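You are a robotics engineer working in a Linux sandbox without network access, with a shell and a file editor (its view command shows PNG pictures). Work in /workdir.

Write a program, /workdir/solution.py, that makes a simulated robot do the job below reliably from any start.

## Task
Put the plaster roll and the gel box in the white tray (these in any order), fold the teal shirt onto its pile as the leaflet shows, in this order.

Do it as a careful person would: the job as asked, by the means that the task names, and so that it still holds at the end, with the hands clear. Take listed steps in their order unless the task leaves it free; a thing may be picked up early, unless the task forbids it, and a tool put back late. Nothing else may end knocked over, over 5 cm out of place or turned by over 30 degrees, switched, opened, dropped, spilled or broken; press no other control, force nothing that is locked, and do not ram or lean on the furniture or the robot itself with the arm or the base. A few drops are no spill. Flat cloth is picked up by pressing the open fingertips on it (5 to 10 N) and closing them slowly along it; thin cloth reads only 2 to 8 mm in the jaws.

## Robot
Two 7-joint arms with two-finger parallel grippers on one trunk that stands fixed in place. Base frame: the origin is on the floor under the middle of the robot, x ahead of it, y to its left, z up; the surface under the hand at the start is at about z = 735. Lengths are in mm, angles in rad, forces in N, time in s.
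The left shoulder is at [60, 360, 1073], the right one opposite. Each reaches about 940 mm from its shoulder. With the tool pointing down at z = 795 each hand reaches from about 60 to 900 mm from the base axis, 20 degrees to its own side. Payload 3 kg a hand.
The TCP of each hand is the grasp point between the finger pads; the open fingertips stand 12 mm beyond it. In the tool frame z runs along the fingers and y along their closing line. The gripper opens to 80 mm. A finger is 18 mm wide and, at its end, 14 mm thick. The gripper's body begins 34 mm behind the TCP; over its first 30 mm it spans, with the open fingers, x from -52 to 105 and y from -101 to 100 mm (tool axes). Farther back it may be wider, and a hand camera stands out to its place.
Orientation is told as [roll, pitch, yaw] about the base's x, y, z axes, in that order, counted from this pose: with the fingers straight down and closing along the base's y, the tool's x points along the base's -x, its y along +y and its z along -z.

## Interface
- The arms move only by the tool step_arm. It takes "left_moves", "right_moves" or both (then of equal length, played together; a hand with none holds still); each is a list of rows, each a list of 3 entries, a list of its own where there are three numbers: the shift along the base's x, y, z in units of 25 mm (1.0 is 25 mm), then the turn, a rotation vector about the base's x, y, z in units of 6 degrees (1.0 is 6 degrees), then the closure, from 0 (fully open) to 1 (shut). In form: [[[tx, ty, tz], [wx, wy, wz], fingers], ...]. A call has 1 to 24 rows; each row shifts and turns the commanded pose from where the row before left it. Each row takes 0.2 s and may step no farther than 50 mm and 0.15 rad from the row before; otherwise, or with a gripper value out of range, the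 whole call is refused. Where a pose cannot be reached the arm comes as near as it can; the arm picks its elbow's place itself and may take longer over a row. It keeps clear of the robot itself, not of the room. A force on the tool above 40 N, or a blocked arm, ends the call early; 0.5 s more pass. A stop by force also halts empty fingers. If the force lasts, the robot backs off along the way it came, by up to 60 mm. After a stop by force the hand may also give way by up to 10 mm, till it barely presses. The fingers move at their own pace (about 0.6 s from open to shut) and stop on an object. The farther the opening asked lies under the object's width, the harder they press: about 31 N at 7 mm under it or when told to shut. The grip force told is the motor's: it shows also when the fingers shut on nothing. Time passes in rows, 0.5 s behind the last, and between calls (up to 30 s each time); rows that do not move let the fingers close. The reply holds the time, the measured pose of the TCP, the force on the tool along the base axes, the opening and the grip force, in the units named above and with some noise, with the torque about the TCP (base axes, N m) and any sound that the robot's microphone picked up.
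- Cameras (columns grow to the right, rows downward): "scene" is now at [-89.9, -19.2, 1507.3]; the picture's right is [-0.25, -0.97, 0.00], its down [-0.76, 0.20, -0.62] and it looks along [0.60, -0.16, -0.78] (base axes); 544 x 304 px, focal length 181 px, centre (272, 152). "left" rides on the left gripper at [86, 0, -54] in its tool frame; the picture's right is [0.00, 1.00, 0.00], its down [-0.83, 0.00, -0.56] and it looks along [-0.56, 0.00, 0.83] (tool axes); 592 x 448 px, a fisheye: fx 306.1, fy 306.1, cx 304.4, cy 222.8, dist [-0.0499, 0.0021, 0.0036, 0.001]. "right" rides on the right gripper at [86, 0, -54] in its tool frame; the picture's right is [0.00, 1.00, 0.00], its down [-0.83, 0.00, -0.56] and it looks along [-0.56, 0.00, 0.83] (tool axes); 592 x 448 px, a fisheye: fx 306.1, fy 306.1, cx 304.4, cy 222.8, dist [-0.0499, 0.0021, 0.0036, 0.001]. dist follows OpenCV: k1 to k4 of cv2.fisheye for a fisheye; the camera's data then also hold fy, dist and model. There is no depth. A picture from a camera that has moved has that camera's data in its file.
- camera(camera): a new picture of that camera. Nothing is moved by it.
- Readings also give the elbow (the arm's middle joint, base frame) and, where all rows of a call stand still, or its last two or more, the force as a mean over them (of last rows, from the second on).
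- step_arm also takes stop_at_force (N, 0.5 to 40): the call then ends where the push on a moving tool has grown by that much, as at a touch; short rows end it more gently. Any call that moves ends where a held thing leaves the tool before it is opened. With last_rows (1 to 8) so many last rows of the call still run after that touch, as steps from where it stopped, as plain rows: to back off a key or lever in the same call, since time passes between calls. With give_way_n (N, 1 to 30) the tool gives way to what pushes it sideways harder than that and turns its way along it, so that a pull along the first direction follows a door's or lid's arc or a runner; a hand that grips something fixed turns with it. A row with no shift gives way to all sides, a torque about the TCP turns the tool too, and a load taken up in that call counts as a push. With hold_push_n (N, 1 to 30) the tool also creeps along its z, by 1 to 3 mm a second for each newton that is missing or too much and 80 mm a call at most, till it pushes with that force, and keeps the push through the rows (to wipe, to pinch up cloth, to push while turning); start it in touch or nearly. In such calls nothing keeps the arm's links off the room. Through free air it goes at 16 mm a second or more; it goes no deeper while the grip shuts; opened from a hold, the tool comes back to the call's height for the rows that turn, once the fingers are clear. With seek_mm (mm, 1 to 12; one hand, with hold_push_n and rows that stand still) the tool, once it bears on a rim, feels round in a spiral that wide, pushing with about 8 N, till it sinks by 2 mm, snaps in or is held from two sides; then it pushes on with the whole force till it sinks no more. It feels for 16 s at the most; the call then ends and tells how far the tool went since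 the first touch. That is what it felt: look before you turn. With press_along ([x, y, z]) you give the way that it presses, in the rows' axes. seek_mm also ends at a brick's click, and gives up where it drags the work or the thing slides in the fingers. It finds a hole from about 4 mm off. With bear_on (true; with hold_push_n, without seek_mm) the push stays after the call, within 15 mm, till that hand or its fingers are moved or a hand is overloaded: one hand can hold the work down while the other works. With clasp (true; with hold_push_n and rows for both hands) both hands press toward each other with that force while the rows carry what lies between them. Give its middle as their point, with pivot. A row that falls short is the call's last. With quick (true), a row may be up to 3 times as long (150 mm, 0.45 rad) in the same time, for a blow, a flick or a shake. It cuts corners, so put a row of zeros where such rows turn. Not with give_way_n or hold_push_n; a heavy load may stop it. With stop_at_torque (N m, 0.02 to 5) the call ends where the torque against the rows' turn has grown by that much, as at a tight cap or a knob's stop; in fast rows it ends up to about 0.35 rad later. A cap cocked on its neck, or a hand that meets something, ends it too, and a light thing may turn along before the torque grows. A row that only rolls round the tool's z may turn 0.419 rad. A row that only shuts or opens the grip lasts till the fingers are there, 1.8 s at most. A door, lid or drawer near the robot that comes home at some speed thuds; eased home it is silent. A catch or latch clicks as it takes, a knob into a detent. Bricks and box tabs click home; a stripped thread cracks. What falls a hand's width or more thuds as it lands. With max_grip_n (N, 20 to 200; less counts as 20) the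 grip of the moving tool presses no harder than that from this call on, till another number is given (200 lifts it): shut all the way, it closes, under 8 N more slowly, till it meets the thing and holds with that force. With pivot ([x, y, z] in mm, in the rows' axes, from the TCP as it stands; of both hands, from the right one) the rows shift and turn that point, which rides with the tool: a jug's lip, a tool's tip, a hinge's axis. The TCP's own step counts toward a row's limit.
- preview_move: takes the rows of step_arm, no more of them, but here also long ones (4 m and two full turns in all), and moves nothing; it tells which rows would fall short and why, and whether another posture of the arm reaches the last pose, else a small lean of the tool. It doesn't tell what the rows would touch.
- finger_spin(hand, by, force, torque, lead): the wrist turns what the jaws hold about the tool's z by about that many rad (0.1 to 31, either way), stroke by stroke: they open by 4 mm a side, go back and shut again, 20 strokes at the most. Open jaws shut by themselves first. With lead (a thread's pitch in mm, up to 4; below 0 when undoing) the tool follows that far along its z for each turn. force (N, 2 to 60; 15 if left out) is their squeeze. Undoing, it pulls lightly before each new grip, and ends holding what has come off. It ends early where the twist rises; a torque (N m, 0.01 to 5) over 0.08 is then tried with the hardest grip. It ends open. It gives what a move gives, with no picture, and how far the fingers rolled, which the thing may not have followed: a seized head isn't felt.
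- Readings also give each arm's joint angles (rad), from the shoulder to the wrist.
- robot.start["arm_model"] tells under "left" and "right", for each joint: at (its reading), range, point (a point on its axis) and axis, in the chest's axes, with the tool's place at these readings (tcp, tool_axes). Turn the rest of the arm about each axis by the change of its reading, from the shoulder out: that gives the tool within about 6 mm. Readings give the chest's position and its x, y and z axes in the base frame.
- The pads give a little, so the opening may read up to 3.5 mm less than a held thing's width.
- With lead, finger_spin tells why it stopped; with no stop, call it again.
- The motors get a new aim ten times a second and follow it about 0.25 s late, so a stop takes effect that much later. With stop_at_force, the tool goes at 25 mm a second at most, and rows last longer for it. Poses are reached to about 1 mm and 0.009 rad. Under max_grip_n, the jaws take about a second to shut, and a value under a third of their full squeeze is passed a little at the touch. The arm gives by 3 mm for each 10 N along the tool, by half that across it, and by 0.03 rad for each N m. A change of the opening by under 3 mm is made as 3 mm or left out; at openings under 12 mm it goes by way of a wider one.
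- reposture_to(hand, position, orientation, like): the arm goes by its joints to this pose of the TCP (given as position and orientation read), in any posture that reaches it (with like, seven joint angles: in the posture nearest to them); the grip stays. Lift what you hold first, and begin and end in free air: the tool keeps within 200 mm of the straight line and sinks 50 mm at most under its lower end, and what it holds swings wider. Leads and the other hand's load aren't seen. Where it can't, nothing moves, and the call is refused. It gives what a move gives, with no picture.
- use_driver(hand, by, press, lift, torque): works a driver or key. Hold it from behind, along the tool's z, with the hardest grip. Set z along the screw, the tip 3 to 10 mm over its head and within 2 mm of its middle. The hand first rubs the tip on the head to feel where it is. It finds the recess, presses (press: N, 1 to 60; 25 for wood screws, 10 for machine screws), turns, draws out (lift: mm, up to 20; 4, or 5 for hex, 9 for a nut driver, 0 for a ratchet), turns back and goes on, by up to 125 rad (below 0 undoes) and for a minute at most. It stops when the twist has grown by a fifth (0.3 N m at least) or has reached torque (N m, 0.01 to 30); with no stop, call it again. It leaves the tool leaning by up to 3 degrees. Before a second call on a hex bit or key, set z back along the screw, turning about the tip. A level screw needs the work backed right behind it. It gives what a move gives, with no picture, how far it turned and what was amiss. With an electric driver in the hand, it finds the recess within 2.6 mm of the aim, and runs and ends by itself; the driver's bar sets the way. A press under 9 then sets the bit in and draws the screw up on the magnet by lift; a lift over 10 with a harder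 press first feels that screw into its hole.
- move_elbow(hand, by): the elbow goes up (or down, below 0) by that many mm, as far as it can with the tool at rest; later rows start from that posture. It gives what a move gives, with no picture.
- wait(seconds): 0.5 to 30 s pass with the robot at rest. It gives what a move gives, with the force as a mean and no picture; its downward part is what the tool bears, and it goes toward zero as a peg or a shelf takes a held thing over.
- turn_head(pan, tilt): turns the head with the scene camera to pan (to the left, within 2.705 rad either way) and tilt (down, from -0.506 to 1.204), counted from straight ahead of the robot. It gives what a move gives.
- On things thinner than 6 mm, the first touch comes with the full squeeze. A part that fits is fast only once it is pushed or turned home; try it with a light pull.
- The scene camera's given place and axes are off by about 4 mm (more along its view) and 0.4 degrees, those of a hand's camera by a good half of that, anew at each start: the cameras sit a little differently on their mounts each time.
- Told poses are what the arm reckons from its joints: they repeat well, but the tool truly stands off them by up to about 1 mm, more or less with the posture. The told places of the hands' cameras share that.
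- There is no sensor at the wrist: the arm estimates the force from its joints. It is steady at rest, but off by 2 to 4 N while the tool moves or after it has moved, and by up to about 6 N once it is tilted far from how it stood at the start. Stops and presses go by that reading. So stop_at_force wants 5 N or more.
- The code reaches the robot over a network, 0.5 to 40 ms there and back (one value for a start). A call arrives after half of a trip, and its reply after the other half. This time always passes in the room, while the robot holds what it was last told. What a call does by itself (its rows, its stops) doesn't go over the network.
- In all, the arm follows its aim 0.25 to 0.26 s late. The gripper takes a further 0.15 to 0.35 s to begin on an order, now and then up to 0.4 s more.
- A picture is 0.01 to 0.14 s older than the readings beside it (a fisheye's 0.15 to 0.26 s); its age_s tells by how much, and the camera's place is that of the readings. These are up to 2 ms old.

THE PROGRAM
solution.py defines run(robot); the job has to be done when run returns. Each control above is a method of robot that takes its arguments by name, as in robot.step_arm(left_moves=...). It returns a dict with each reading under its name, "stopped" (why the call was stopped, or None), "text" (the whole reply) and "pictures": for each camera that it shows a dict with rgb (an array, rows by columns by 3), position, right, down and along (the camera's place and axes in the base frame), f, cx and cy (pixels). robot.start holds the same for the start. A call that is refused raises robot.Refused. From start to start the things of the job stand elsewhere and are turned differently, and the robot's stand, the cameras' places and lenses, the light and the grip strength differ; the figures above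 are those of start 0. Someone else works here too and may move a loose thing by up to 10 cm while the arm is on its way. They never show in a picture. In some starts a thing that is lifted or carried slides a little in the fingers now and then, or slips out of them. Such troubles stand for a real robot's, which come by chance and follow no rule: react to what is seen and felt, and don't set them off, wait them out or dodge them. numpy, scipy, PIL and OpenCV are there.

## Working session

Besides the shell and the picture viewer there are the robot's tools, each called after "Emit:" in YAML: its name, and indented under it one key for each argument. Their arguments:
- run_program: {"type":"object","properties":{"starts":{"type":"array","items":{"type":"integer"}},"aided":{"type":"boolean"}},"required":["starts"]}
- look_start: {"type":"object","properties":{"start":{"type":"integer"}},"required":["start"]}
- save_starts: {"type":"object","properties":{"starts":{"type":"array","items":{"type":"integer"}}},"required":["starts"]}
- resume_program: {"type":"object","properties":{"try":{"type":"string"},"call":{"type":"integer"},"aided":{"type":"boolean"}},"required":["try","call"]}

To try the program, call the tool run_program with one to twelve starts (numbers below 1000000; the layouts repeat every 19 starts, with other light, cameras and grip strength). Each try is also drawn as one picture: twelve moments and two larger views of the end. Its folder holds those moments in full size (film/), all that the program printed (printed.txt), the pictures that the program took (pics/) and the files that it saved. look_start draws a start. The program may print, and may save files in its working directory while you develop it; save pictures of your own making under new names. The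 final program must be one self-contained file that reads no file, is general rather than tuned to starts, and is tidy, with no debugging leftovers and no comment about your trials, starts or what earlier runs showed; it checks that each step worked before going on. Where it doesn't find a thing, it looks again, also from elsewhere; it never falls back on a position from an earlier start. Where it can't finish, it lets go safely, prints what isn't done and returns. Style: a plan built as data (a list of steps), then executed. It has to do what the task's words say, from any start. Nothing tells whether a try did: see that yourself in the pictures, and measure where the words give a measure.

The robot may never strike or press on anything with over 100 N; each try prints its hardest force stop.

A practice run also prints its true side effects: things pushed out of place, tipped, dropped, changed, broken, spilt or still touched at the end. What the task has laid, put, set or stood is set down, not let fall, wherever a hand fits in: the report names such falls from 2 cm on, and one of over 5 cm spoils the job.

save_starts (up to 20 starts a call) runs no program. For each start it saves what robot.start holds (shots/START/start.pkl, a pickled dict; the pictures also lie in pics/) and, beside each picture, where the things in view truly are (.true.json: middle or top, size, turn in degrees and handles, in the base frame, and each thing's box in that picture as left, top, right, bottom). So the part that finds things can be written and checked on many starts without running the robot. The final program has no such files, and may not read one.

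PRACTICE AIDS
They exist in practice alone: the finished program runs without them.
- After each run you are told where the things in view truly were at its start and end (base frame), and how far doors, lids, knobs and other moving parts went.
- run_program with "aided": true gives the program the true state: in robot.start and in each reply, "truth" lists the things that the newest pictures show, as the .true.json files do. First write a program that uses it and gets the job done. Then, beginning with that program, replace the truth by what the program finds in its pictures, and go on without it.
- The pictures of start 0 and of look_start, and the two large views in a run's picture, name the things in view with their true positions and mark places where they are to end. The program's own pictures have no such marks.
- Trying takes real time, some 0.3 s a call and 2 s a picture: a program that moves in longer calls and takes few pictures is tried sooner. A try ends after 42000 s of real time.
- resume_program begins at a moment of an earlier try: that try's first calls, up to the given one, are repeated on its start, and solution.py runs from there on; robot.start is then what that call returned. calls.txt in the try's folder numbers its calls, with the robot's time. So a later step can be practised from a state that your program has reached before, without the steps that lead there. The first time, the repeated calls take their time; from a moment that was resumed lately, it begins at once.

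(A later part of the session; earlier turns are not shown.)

View /workdir/v/a.png

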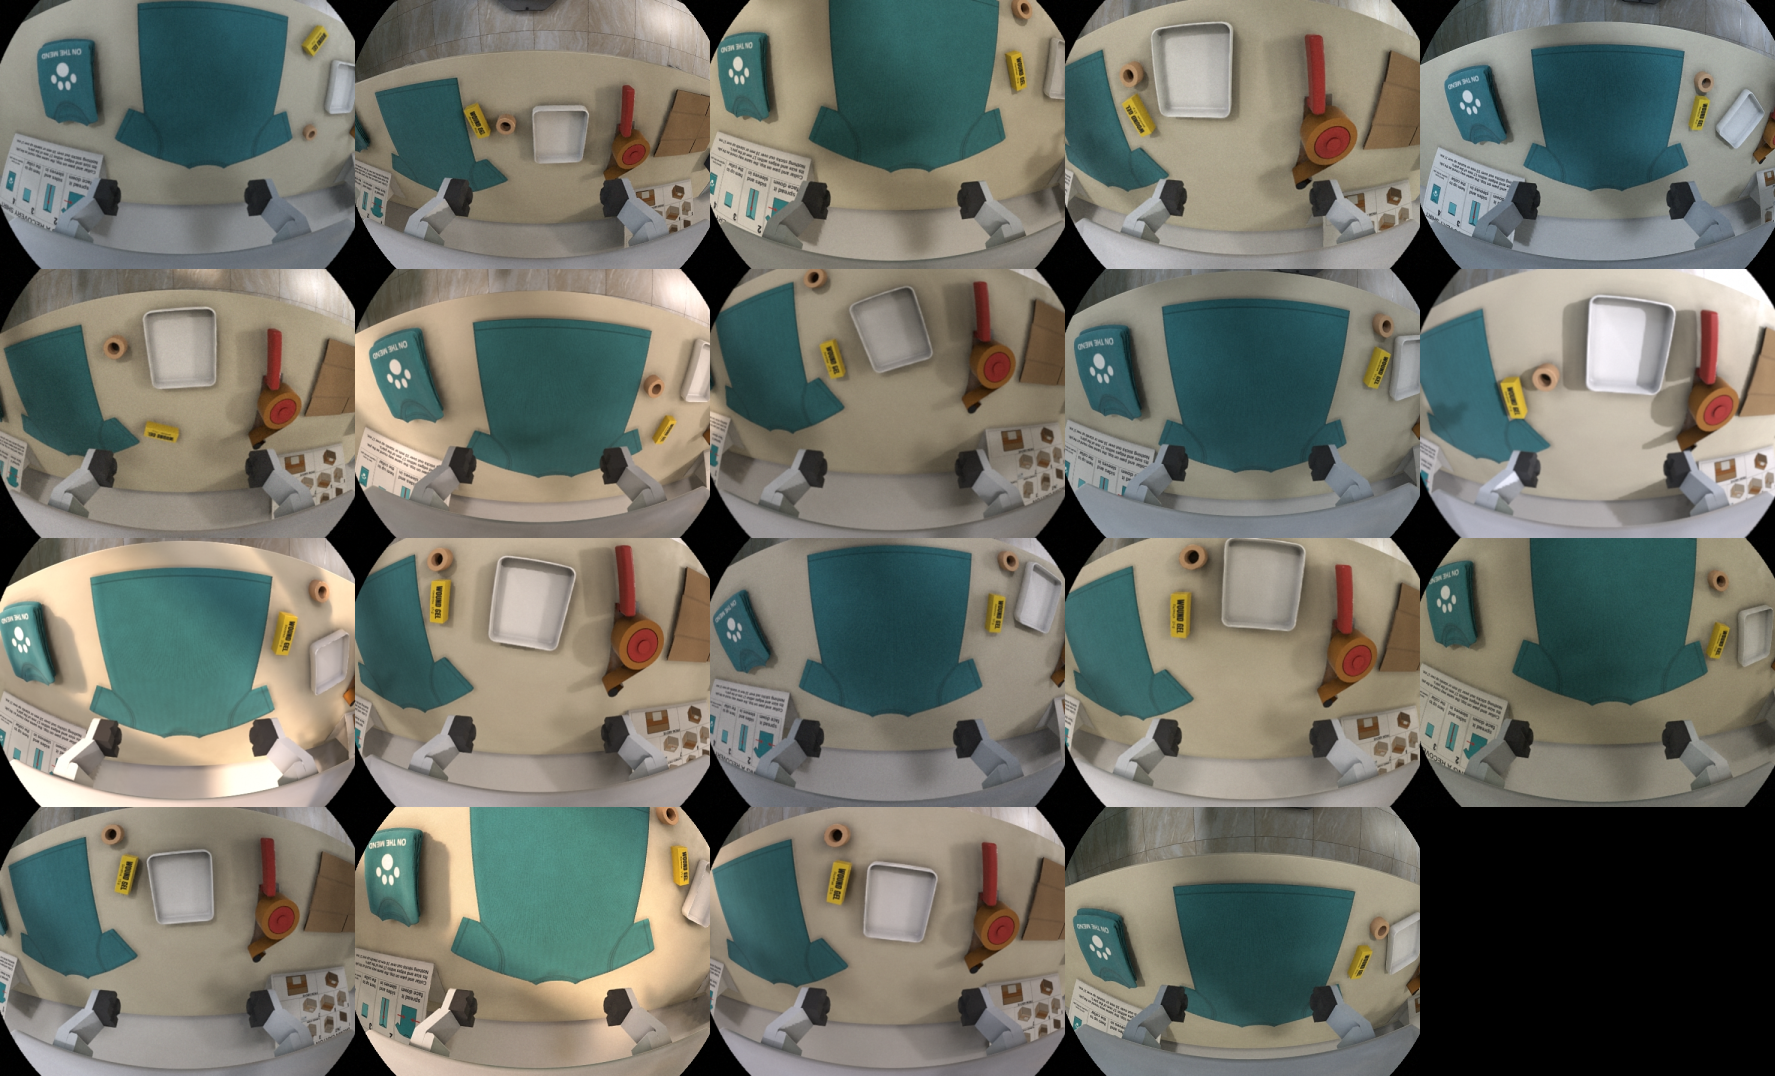

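```bash
cd /workdir && ls && cat lib.py
```

```text
__pycache__
e.py
e8.py
lib.py
log.txt
logs.sh
mk.sh
mock.py
multi.py
osheet.py
pics
runs
sheet.py
shots
solution.py
start0
truth.py
v
import numpy as np, cv2, pickle, time
from scipy.spatial.transform import Rotation as Rot
R0=np.diag([-1.,1.,-1.])
def rz(a): return Rot.from_euler('z',a,degrees=True).as_matrix()
def ry(a): return Rot.from_euler('y',a,degrees=True).as_matrix()
def rx(a): return Rot.from_euler('x',a,degrees=True).as_matrix()
def ori(yaw=0,pitch=0,roll=0): return rz(yaw)@ry(pitch)@rx(roll)@R0
def look(d,up=(0,0,1)):
    "tool rotation whose camera looks along d, with picture upside down wrt up"
    d=np.array(d,float); d/=np.linalg.norm(d); u=np.array(up,float); u=u-d*(u@d); u/=np.linalg.norm(u)
    W=np.c_[np.cross(u,d),u,d]; T=np.c_[[0,1,0],[-.827,0,-.562],[-.562,0,.827]]
    return Rot.from_matrix(W@T.T).as_matrix()
class Bot:
    def __init__(s,robot):
        s.robot=robot; s.r=robot.start; s.n=0
        if 'left_position' not in s.r: s.r=robot.wait(seconds=0.5)
        s.p={};s.R={};s.g={}
        for h in('left','right'):
            s.sync(h); s.g[h]=1.0 if s.r[h+'_finger_force']>5 else max(0,1-s.r[h+'_width']/80)
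    def meas(s,h):
        return np.array(s.r[h+'_position']),Rot.from_euler('xyz',s.r[h+'_orientation']).as_matrix()@R0
    def sync(s,h): s.p[h],s.R[h]=s.meas(h)
    def rows(s,h,way,step,turn):
        p,R,g=s.p[h],s.R[h],s.g[h]; out=[]
        for w in way:
            out.append((p,R,g,w))
            p=p if w[0] is None else np.array(w[0],float); R=R if w[1] is None else w[1]; g=g if w[2] is None else w[2]
        return out
    def path(s,ways,step=40,turn=0.12,nmin=1,**kw):
        "ways: hand -> list of (p,R,g)"
        hs=list(ways); rows={h:[] for h in hs}
        for k in range(len(ways[hs[0]])):
            seg={};n=nmin
            for h in hs:
                w=tuple(ways[h][k])+(None,None,None)
                p=s.p[h] if w[0] is None else np.array(w[0],float); R=s.R[h] if w[1] is None else w[1]; g=s.g[h] if w[2] is None else w[2]
                d=p-s.p[h]; v=Rot.from_matrix(R@s.R[h].T).as_rotvec()
                n=max(n,int(np.ceil(np.linalg.norm(d)/step-1e-6)),int(np.ceil(np.linalg.norm(v)/turn-1e-6)))
                seg[h]=(d,v,s.g[h],g); s.p[h],s.R[h],s.g[h]=p,R,g
            for h in hs:
                d,v,g0,g=seg[h]
                rows[h]+=[[(d/n/25).tolist(),(v/n/np.radians(6)).tolist(),float(np.clip(g0+(g-g0)*(i+1)/n,0,1))] for i in range(n)]
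        N=len(rows[hs[0]])
        for i in range(0,N,24):
            s.r=s.robot.step_arm(**{h+'_moves':rows[h][i:i+24] for h in hs},**kw)
            short=[k for k in s.r if 'reach' in k or 'short' in k]
            for k in short: print('  !',k,s.r[k])
            if s.r['stopped']:
                if 'stop_at_force' not in kw: print('  stopped:',s.r['stopped'])
                break
        for h in hs:
            if s.r['stopped'] or 'hold_push_n' in kw or np.linalg.norm(s.meas(h)[0]-s.p[h])>6: s.sync(h)
        return s.r
    def go(s,h,p=None,R=None,g=None,**kw): return s.path({h:[(p,R,g)]},**kw)
    def st(s,h,tag=''):
        r=s.r; print(tag,h[0],r['clock'],r[h+'_position'],np.round(np.degrees(r[h+'_orientation'])),'F',r[h+'_force'],'w',r[h+'_width'],r[h+'_finger_force'])
    def pic(s,c):
        r=s.robot.camera(camera=c); s.truth=r.get('truth'); return r['pictures'][c]
    def shirt(s):
        for t in (s.truth or []):
            if t['name']=='teal shirt': print('  shirt',{k:v for k,v in t.items() if k not in('name','corners','box')})
    def pinch(s,h,xy,R,w=40,z0=762,push=7,n=10):
        s.go(h,[xy[0],xy[1],z0+30],R,1-w/80)
        s.go(h,[xy[0],xy[1],z0])
        s.go(h,[xy[0],xy[1],738],step=3,stop_at_force=5); s.st(h,'touch')
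        s.go(h,nmin=3,hold_push_n=push); s.st(h,'push')
        s.go(h,g=1,nmin=n,hold_push_n=push); s.st(h,'shut')
def project(c,P):
    d=np.asarray(P,float)-np.array(c['position']); x=d@np.array(c['right']); y=d@np.array(c['down']); z=d@np.array(c['along'])
    if c.get('model')=='fisheye':
        r=np.hypot(x,y)+1e-9; t=np.arctan2(r,z); k=c['dist']; td=t*(1+k[0]*t**2+k[1]*t**4+k[2]*t**6+k[3]*t**8)
        return np.stack([c['cx']+c['f']*td*x/r,c['cy']+c['fy']*td*y/r],-1)
    return np.stack([c['cx']+c['f']*x/z,c['cy']+c['f']*y/z],-1)
def ortho(c,z,x0,x1,y0,y1,res=1.):
    X,Y=np.meshgrid(np.arange(x1,x0,-res),np.arange(y1,y0,-res),indexing='ij')
    uv=project(c,np.stack([X,Y,X*0+z],-1)).astype(np.float32)
    return cv2.remap(c['rgb'],uv[...,0],uv[...,1],cv2.INTER_LINEAR)
import os
def variant(): return int(os.getcwd().split('start')[-1])//19
LOG=open('log.txt','w')
def print(*a): LOG.write(' '.join(map(str,a))+'\n'); LOG.flush()
def V(x,y,z=0.): return np.array([x,y,z],float)
def top(b,h='right',p=(640,-200,1090),tag=None):
    b.go(h,p,ori(0,15),0,step=50); c=b.pic(h); b.shirt()
    b.n+=1; im=ortho(c,742,330,930,-520,120,1.); cv2.imwrite(f'o{b.n}.png',im[...,::-1])
def pinch(b,G,w=40,n=8,push=7,comp=1.0,z=752,lag=1,hover=790):
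    "G: hand -> (centre xy, R, inward unit)"
    b.path({h:[(V(*c[:2],max(hover,0)),R,1-w/80),(V(*c[:2],z),)] for h,(c,R,i) in G.items()})
    b.path({h:[()] for h in G},nmin=2,hold_push_n=push)
    rows={h:[[((np.array(i)*w/2*comp/n if k>=lag else np.zeros(3))/25).tolist(),[0,0,0],min(1.,1-w/80*(1-(k+1)/n))] for k in range(n+lag)]+[[[0,0,0],[0,0,0],1]] for h,(c,R,i) in G.items()}
    b.r=b.robot.step_arm(**{h+'_moves':rows[h] for h in G},hold_push_n=push)
    for h in G: b.sync(h); b.g[h]=1.; b.st(h,'shut')
def arc(b,A,n=10,k=0.9):
    "A: hand -> (end position, end R)"
    ways={}
    for h,(q,R) in A.items():
        p=b.p[h]; d=q-p; r=np.linalg.norm(d[:2])/2; v=Rot.from_matrix(R@b.R[h].T).as_rotvec()
        ways[h]=[(p+d*(1-np.cos(t))/2+V(0,0,k*r*np.sin(t)),Rot.from_rotvec(v*t/np.pi).as_matrix()@b.R[h]) for t in np.linspace(0,np.pi,n+1)[1:]]
    b.path(ways,step=48,turn=.145)
def sweep(b,D,w=14,dist=45):
    b.path({h:[(None,None,1-w/80)] for h in D})
    b.path({h:[(b.p[h]+np.array(d)*dist,),(b.p[h]+np.array(d)*dist+V(0,0,30),)] for h,d in D.items()},step=15)
def rotv(v): return Rot.from_rotvec(v).as_matrix()
def pinch2(b,G,n=8,push=7,comp=1.0,z=754,lag=1,hover=785):
    "G: hand -> (centre xy, R, inward unit, w)"
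    b.path({h:[(V(*c[:2],hover),R,1-w/80),(V(*c[:2],z),)] for h,(c,R,i,w) in G.items()})
    rows={}
    for h,(c,R,i,w) in G.items():
        Z=[0,0,0]
        rows[h]=[[Z,Z,1-w/80]]*3+[[((np.array(i)*(w-4)/2*comp/n if k>=lag else np.zeros(3))/25).tolist(),Z,min(1.,1-w/80*(1-(k+1)/n))] for k in range(n+lag)]+[[Z,Z,1]]
    b.r=b.robot.step_arm(**{h+'_moves':rows[h] for h in G},hold_push_n=push)
    if b.r['stopped']: print('stopped',b.r['stopped'])
    for h in G: b.sync(h); b.g[h]=1.; b.st(h,'shut')
def tip(b,h): return b.p[h]+12*b.R[h][:,2]
def arc2(b,A,n=10,k=0.85):
    "A: hand -> (end tip position, end R)"
    ways={}
    for h,(q,R) in A.items():
        p=tip(b,h); d=q-p; r=np.linalg.norm(d[:2])/2; v=Rot.from_matrix(R@b.R[h].T).as_rotvec(); ways[h]=[]
        for t in np.linspace(0,np.pi,n+1)[1:]:
            Rt=rotv(v*t/np.pi)@b.R[h]
            ways[h].append((p+d*(1-np.cos(t))/2+V(0,0,k*r*np.sin(t))-12*Rt[:,2],Rt))
    b.path(ways,step=49,turn=.149)
def top(b,h='right',c=(640,-200),z=1070,zp=742):
    b.go(h,(c[0],c[1],z),ori(0,15),0,step=50); p=b.pic(h); b.shirt()
    b.n+=1; im=ortho(p,zp,c[0]-270,c[0]+270,c[1]-230,c[1]+290,1.); cv2.imwrite(f'o{b.n}.png',im[...,::-1])
```

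```bash
cd /workdir && cat e8.py && cat mock.py && cat mk.sh logs.sh osheet.py truth.py
```

```text
def run(robot):
    b=Bot(robot); k=variant(); t=time.time(); H=V(380,-100)
    (w,depth)=[(40,34),(32,28),(32,33)][k%3]
    roll,zr=[(0,746),(0,768),(28,757),(33,775)][k//3]
    sl=k%2
    ch=H+V(22,-(165-depth+w/2)); ih=V(0,1)
    if sl: yaw=-31; i=rz(yaw)@V(0,1); cs=H+V(303,-236)+i*(depth-w/2); ws=w
    else: yaw=0; i=V(0,1); ws=34; cs=H+V(333,-232)
    b.path({'right':[(cs+V(0,0,900),ori(yaw))],'left':[(ch+V(0,100,900),ori())]},step=50)
    pinch2(b,{'right':(cs,ori(yaw),i,ws),'left':(ch,ori(),ih,w)}); b.pic('left'); b.pic('right')
    A={}
    for h,m,y in(('right',cs+i*ws/2,yaw),('left',ch+ih*w/2,0)):
        L=(H[1]-94)-m[1]; dz=zr-738
        A[h]=(V(m[0],H[1]-94+np.sqrt(max(L*L-dz*dz*.7,100))-12,zr),rx(-roll)@ori(-y))
    arc2(b,A); b.pic('left'); b.pic('right')
    b.path({h:[(None,None,0.65)] for h in A},nmin=2)
    b.path({h:[(b.p[h]-45*b.R[h][:,2]+V(0,10,5),)] for h in A},step=20); b.pic('left'); b.pic('right')
    b.path({'left':[(V(400,150,1000),ori())],'right':[(V(600,-150,950),ori())]},step=50)
    top(b,c=(600,-100))
    print('T',time.time()-t)
import sys,os,pickle,numpy as np,runpy,json,copy
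from scipy.spatial.transform import Rotation as Rot
sys.path.insert(0,'/workdir'); os.chdir('/workdir'); from truth import truth
class Refused(Exception): pass
class M:
    Refused=Refused
    def __init__(s,i):
        s.start=pickle.load(open(f'/workdir/shots/{i}/start.pkl','rb')); s.start['truth']=TR[i]; s.r=copy.deepcopy(s.start); s.t=0
    def step_arm(s,**k):
        n=None
        for h in('left','right'):
            rows=k.get(h+'_moves')
            if rows is None: continue
            json.dumps(rows); assert 1<=len(rows)<=24,len(rows); assert n in(None,len(rows)); n=len(rows)
            p=np.array(s.r[h+'_position']); R=Rot.from_euler('xyz',s.r[h+'_orientation'])
            for d,w,g in rows:
                q=3 if k.get('quick') else 1
                assert np.linalg.norm(d)*25<=50.001*q and np.linalg.norm(w)*np.radians(6)<=.42*q and 0<=g<=1,(d,w,g)
                p=p+np.array(d)*25; R=Rot.from_rotvec(np.array(w)*np.radians(6))*R
            s.r[h+'_position']=p.tolist(); s.r[h+'_orientation']=R.as_euler('xyz').tolist(); s.r[h+'_width']=max(4,80*(1-g))
        s.r['clock']+=.2*n+.5
        return dict(s.r)
    def camera(s,camera): return {'pictures':{camera:s.start['pictures'][camera]},'truth':s.start['truth']}
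    def preview_move(s,**k): return {'text':'','stopped':None}
    def __getattr__(s,n): return lambda **k: dict(s.r)
TR={i:list(truth(i).values()) for i in range(19)}
for k in map(int,sys.argv[1:]):
    d=f'/tmp/mock/x_start{k}'; os.makedirs(d,exist_ok=True); os.chdir(d)
    m=M(k%19); runpy.run_path('/workdir/solution.py')['run'](m); print(k,'ok %.0fs'%m.r['clock'],end='; ')
#!/bin/bash
cat lib.py "$@" > solution.py; python3 -m py_compile solution.py
#!/bin/bash
date; for d in $(ls -d runs/$(printf %03d $1)_* | sort -V); do echo ${d#*_} $(grep -E '^shut' $d/log.txt | sed 's/.* w //;s/ .*//' | tr '\n' ';') $(grep -oE "top_z': [0-9]+" $d/log.txt | cut -c9- | tr '\n' ' ') $(grep -E '^T|!|stopp|^#' $d/log.txt | cut -c1-${2:-150}); done
import sys,glob,cv2,numpy as np,os,re
# osheet.py RUN pattern cols scale [x0 y0 x1 y1]
run,pat,cols,sc=int(sys.argv[1]),sys.argv[2],int(sys.argv[3]),float(sys.argv[4]); ims=[]
sel=os.environ.get('S')
for d in sorted(glob.glob(f'runs/{run:03d}_*'),key=lambda s:int(re.findall(r'start(\d+)',s)[0]) if 'start' in s else 0):
    k=int(re.findall(r'start(\d+)',d)[0]) if 'start' in d else 0
    if sel and str(k) not in sel.split(','): continue
    for f in sorted(sum([glob.glob(d+'/'+p) for p in pat.split(',')],[])):
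        n=os.path.basename(f)[:-4]
        if n.startswith('000'): continue
        im=cv2.imread(f)
        if 'left' in n or 'right' in n: im=im[::-1,::-1].copy()
        if len(sys.argv)>5: a=list(map(int,sys.argv[5:9])); im=im[a[1]:a[3],a[0]:a[2]]
        g=cv2.cvtColor(im,6); im=np.clip(255*(im/max(np.percentile(g,97),1)*.85)**0.75,0,255).astype(np.uint8)
        im=cv2.resize(im,None,fx=sc,fy=sc,interpolation=cv2.INTER_AREA if sc<1 else cv2.INTER_CUBIC); cv2.putText(im,f's{k}:{n}',(3,14),0,.5,(0,0,255),1); ims.append(im)
H=max(i.shape[0] for i in ims); W=max(i.shape[1] for i in ims)
ims=[np.pad(i,((0,H-i.shape[0]),(0,W-i.shape[1]),(0,0))) for i in ims]
while len(ims)%cols: ims.append(ims[0]*0)
cv2.imwrite('v/a.png',np.vstack([np.hstack(ims[i:i+cols]) for i in range(0,len(ims),cols)]))
import json,glob,pickle
def truth(i):
    out={}
    for c in ('scene','left','right'):
        for t in json.load(open(f'shots/{i}/pics/000_{c}.true.json'))['things']:
            n=t['name']
            if n=='folded teal shirt': n+=str(t['centre'][2]>757)
            out[n]=t
    return out
if __name__=='__main__':
  for i in range(19):
    T=truth(i); s=pickle.load(open(f'shots/{i}/start.pkl','rb'))
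    print('==',i,s['left_position'],s['right_position'],s['pictures']['scene']['position'],s['head pan, tilt'])
    for n,t in T.items():
        if n=='teal shirt': print('  ',n,t['centre'],t['own_corners'],t['neck'])
        elif n!='shirt tray': print('  ',n,t.get('centre'),t.get('size'),t.get('yaw'),t.get('foot_top_z')) if 'size' in t else print('   ',t)
```

View /workdir/start0/pics/000_scene.png

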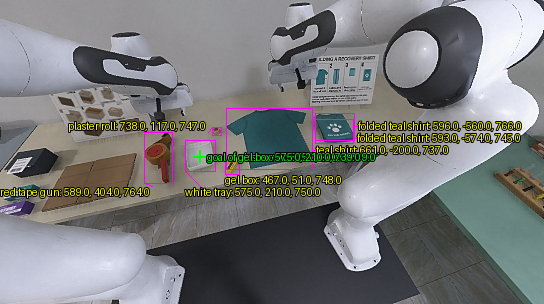

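```bash
cd /workdir && python3 osheet.py 8 'o1.png' 4 0.8 && ls runs | head -80 && ls runs/008_start32 runs/008_start32/* && python3 truth.py | head -60
```

```text
002_start1
003_start0
004_start0
005_start0
005_start10
005_start4
006_start0
006_start114
006_start133
006_start152
006_start171
006_start19
006_start190
006_start209
006_start38
006_start57
006_start76
006_start95
007_start0
007_start114
007_start133
007_start152
007_start171
007_start19
007_start190
007_start209
007_start38
007_start57
007_start76
007_start95
008_start108
008_start127
008_start13
008_start146
008_start165
008_start184
008_start203
008_start222
008_start32
008_start51
008_start70
008_start89
runs/008_start32/calls.txt
runs/008_start32/film.png
runs/008_start32/log.txt
runs/008_start32/o1.png
runs/008_start32/printed.txt
runs/008_start32/solution.py

runs/008_start32:
calls.txt
film
film.png
log.txt
o1.png
pics
printed.txt
solution.py

runs/008_start32/film:
00_0s.png
01_0s.png
02_6s.png
03_6s.png
04_12s.png
05_12s.png
06_19s.png
07_19s.png
08_24s.png
09_24s.png
10_24s.png
11_24s.png

runs/008_start32/pics:
000_left.json
000_left.png
000_right.json
000_right.png
000_scene.json
000_scene.png
005_left.json
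005_left.png
006_right.json
006_right.png
009_left.json
009_left.png
010_right.json
010_right.png
014_left.json
014_left.png
015_right.json
015_right.png
019_right.json
019_right.png
== 0 [562.7, 234.7, 1035.6] [574.7, -272.7, 1069.7] [ -89.9  -19.2 1507.3] [-0.253, 0.897]
   plaster roll [738.0, 117.0, 747.0] [44.0, 44.0, 25.0] 5.0 [735.0, 760.0]
   gel box [467.0, 51.0, 748.0] [85.0, 32.0, 26.0] -35.0 [735.0, 761.0]
   teal shirt [661.0, -200.0, 737.0] [[429.0, -367.0, 737.0], [430.0, -34.0, 737.0], [776.0, 52.0, 738.0], [776.0, -453.0, 738.0]] [864.0, -200.0, 737.0]
   white tray [575.0, 210.0, 750.0] [130.0, 160.0, 30.0] -83.0 [735.0, 765.0]
   red tape gun [589.0, 404.0, 764.0] [307.0, 125.0, 58.0] 10.0 [735.0, 793.0]
   folded teal shirtTrue [596.0, -560.0, 766.0] [189.0, 229.0, 21.0] -97.0 [756.0, 777.0]
   folded teal shirtFalse [593.0, -574.0, 745.0] [189.0, 229.0, 21.0] -99.0 [733.0, 757.0]
== 1 [407.0, 53.0, 1070.5] [495.3, -298.3, 1049.4] [ -88.5  -22.2 1510.6] [-0.286, 0.855]
   plaster roll [553.0, -22.0, 747.0] [44.0, 44.0, 25.0] -94.0 [735.0, 760.0]
   gel box [543.0, -94.0, 748.0] [85.0, 32.0, 26.0] 16.0 [735.0, 761.0]
   teal shirt [661.0, -300.0, 737.0] [[429.0, -467.0, 737.0], [430.0, -134.0, 737.0], [776.0, -48.0, 738.0], [776.0, -553.0, 738.0]] [864.0, -300.0, 737.0]
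   white tray [586.0, 109.0, 750.0] [130.0, 160.0, 30.0] -88.0 [735.0, 765.0]
== 2 [542.0, 243.6, 981.7] [552.1, -197.6, 1028.6] [ -86.4   -5.3 1509.1] [-0.068, 0.873]
   plaster roll [379.0, 72.0, 747.0] [44.0, 44.0, 25.0] -92.0 [735.0, 760.0]
   gel box [526.0, 75.0, 748.0] [85.0, 32.0, 26.0] 27.0 [735.0, 761.0]
   teal shirt [611.0, -150.0, 737.0] [[379.0, -317.0, 737.0], [380.0, 16.0, 737.0], [726.0, 102.0, 738.0], [726.0, -403.0, 738.0]] [814.0, -150.0, 737.0]
   white tray [488.0, 260.0, 750.0] [130.0, 160.0, 30.0] -86.0 [735.0, 765.0]
   red tape gun [539.0, 454.0, 764.0] [307.0, 125.0, 58.0] 10.0 [735.0, 793.0]
== 3 [573.4, 264.3, 976.9] [519.1, -237.3, 1010.3] [ -83.8   -5.9 1513.2] [-0.075, 0.822]
   plaster roll [546.0, 47.0, 747.0] [44.0, 44.0, 25.0] -104.0 [735.0, 760.0]
   gel box [636.0, 40.0, 748.0] [85.0, 32.0, 26.0] -162.0 [735.0, 761.0]
   teal shirt [711.0, -200.0, 737.0] [[479.0, -367.0, 737.0], [480.0, -34.0, 737.0], [826.0, 52.0, 738.0], [826.0, -453.0, 738.0]] [914.0, -200.0, 737.0]
   white tray [555.0, 173.0, 750.0] [130.0, 160.0, 30.0] -93.0 [735.0, 765.0]
   red tape gun [639.0, 404.0, 764.0] [307.0, 125.0, 58.0] 10.0 [735.0, 793.0]
    {'name': 'brown carton right wall', 'centre': [605.0, 610.0, 739.0], 'moves': 'turns', 'axis': [-1.0, 0.0, 0.0], 'pivot': [605.0, 680.0, 738.0], 'now': 2.0, 'shut_open': [90.0, 0.0], 'box': [626, 202, 634, 220]}
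    {'name': 'brown carton right bottom flap', 'centre': [523.0, 610.0, 739.0], 'handles': [[495.0, 632.0, 738.0]], 'moves': 'turns', 'axis': [0.0, 1.0, -0.03], 'pivot': [558.0, 610.0, 739.0], 'now': -0.0, 'shut_open': [90.0, 0.0]}
   folded teal shirtTrue [644.0, -560.0, 766.0] [189.0, 229.0, 21.0] -89.0 [756.0, 777.0]
    {'name': 'brown carton right top flap', 'centre': [688.0, 610.0, 739.0], 'handles': [[715.0, 610.0, 739.0]], 'moves': 'turns', 'axis': [0.0, -1.0, 0.03], 'pivot': [652.0, 610.0, 739.0], 'now': -0.0, 'shut_open': [90.0, 0.0]}
   folded teal shirtFalse [643.0, -569.0, 745.0] [189.0, 229.0, 21.0] -91.0 [733.0, 757.0]
    {'name': 'brown carton back wall', 'centre': [605.0, 640.0, 746.0], 'moves': 'turns', 'axis': [-1.0, 0.0, 0.0], 'pivot': [605.0, 540.0, 744.0], 'now': 178.0, 'shut_open': [90.0, 0.0], 'box': [627, 205, 634, 223]}
    {'name': 'brown carton back bottom flap', 'centre': [519.0, 640.0, 746.0], 'handles': [[492.0, 608.0, 746.0]], 'moves': 'turns', 'axis': [0.0, -1.0, 0.0], 'pivot': [554.0, 640.0, 746.0], 'now': 0.0, 'shut_open': [90.0, 0.0]}
== 4 [607.9, 282.2, 1063.1] [477.0, -212.6, 1063.9] [ -85.5   -4.9 1510.3] [-0.063, 0.857]
   plaster roll [493.0, 25.0, 747.0] [44.0, 44.0, 25.0] -103.0 [735.0, 760.0]
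   gel box [577.0, 31.0, 748.0] [85.0, 32.0, 26.0] 0.0 [735.0, 761.0]
   teal shirt [661.0, -200.0, 737.0] [[429.0, -367.0, 737.0], [430.0, -34.0, 737.0], [776.0, 52.0, 738.0], [776.0, -453.0, 738.0]] [864.0, -200.0, 737.0]
   red tape gun [589.0, 404.0, 764.0] [307.0, 125.0, 58.0] 10.0 [735.0, 793.0]
   white tray [590.0, 201.0, 750.0] [130.0, 160.0, 30.0] -119.0 [735.0, 765.0]
== 5 [522.8, 179.8, 1037.4] [555.1, -191.9, 986.6] [ -87.6  -16.2 1509.7] [-0.209, 0.866]
   plaster roll [537.0, 46.0, 747.0] [44.0, 44.0, 25.0] -126.0 [735.0, 760.0]
   gel box [766.0, 127.0, 748.0] [85.0, 32.0, 26.0] -107.0 [735.0, 761.0]
   teal shirt [711.0, -200.0, 737.0] [[479.0, -367.0, 737.0], [480.0, -34.0, 737.0], [826.0, 52.0, 738.0], [826.0, -453.0, 738.0]] [914.0, -200.0, 737.0]
   white tray [546.0, 180.0, 750.0] [130.0, 160.0, 30.0] -86.0 [735.0, 765.0]
   red tape gun [639.0, 404.0, 764.0] [307.0, 125.0, 58.0] 10.0 [735.0, 793.0]
== 6 [593.6, 175.9, 983.3] [524.4, -252.7, 988.0] [ -84.8   -8.9 1512. ] [-0.112, 0.838]
   plaster roll [597.0, 0.0, 747.0] [44.0, 44.0, 25.0] -71.0 [735.0, 760.0]
   gel box [732.0, 99.0, 748.0] [85.0, 32.0, 26.0] -8.0 [735.0, 761.0]
   teal shirt [711.0, -200.0, 737.0] [[479.0, -367.0, 737.0], [480.0, -34.0, 737.0], [826.0, 52.0, 738.0], [826.0, -453.0, 738.0]] [914.0, -200.0, 737.0]
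   white tray [545.0, 173.0, 750.0] [130.0, 160.0, 30.0] -90.0 [735.0, 765.0]
   red tape gun [639.0, 404.0, 764.0] [307.0, 125.0, 58.0] 10.0 [735.0, 793.0]
   folded teal shirtTrue [581.0, -552.0, 766.0] [189.0, 229.0, 21.0] -86.0 [756.0, 777.0]
   folded teal shirtFalse [583.0, -558.0, 745.0] [189.0, 229.0, 21.0] -89.0 [733.0, 757.0]
== 7 [526.6, 234.8, 1068.5] [488.5, -199.0, 982.1] [ -86.6   -5.8 1508.8] [-0.075, 0.876]
   plaster roll [386.0, 77.0, 747.0] [44.0, 44.0, 25.0] -114.0 [735.0, 760.0]
   gel box [577.0, 102.0, 748.0] [85.0, 32.0, 26.0] 10.0 [735.0, 761.0]
   teal shirt [611.0, -150.0, 737.0] [[380.0, -317.0, 737.0], [380.0, 16.0, 737.0], [726.0, 102.0, 738.0], [726.0, -402.0, 738.0]] [814.0, -150.0, 737.0]
   white tray [515.0, 236.0, 750.0] [130.0, 160.0, 30.0] -71.0 [735.0, 765.0]
   folded teal shirtTrue [528.0, -509.0, 766.0] [189.0, 229.0, 21.0] -93.0 [756.0, 777.0]
   red tape gun [539.0, 454.0, 764.0] [307.0, 125.0, 58.0] 10.0 [735.0, 793.0]
   folded teal shirtFalse [526.0, -521.0, 745.0] [189.0, 229.0, 21.0] -96.0 [733.0, 757.0]
```

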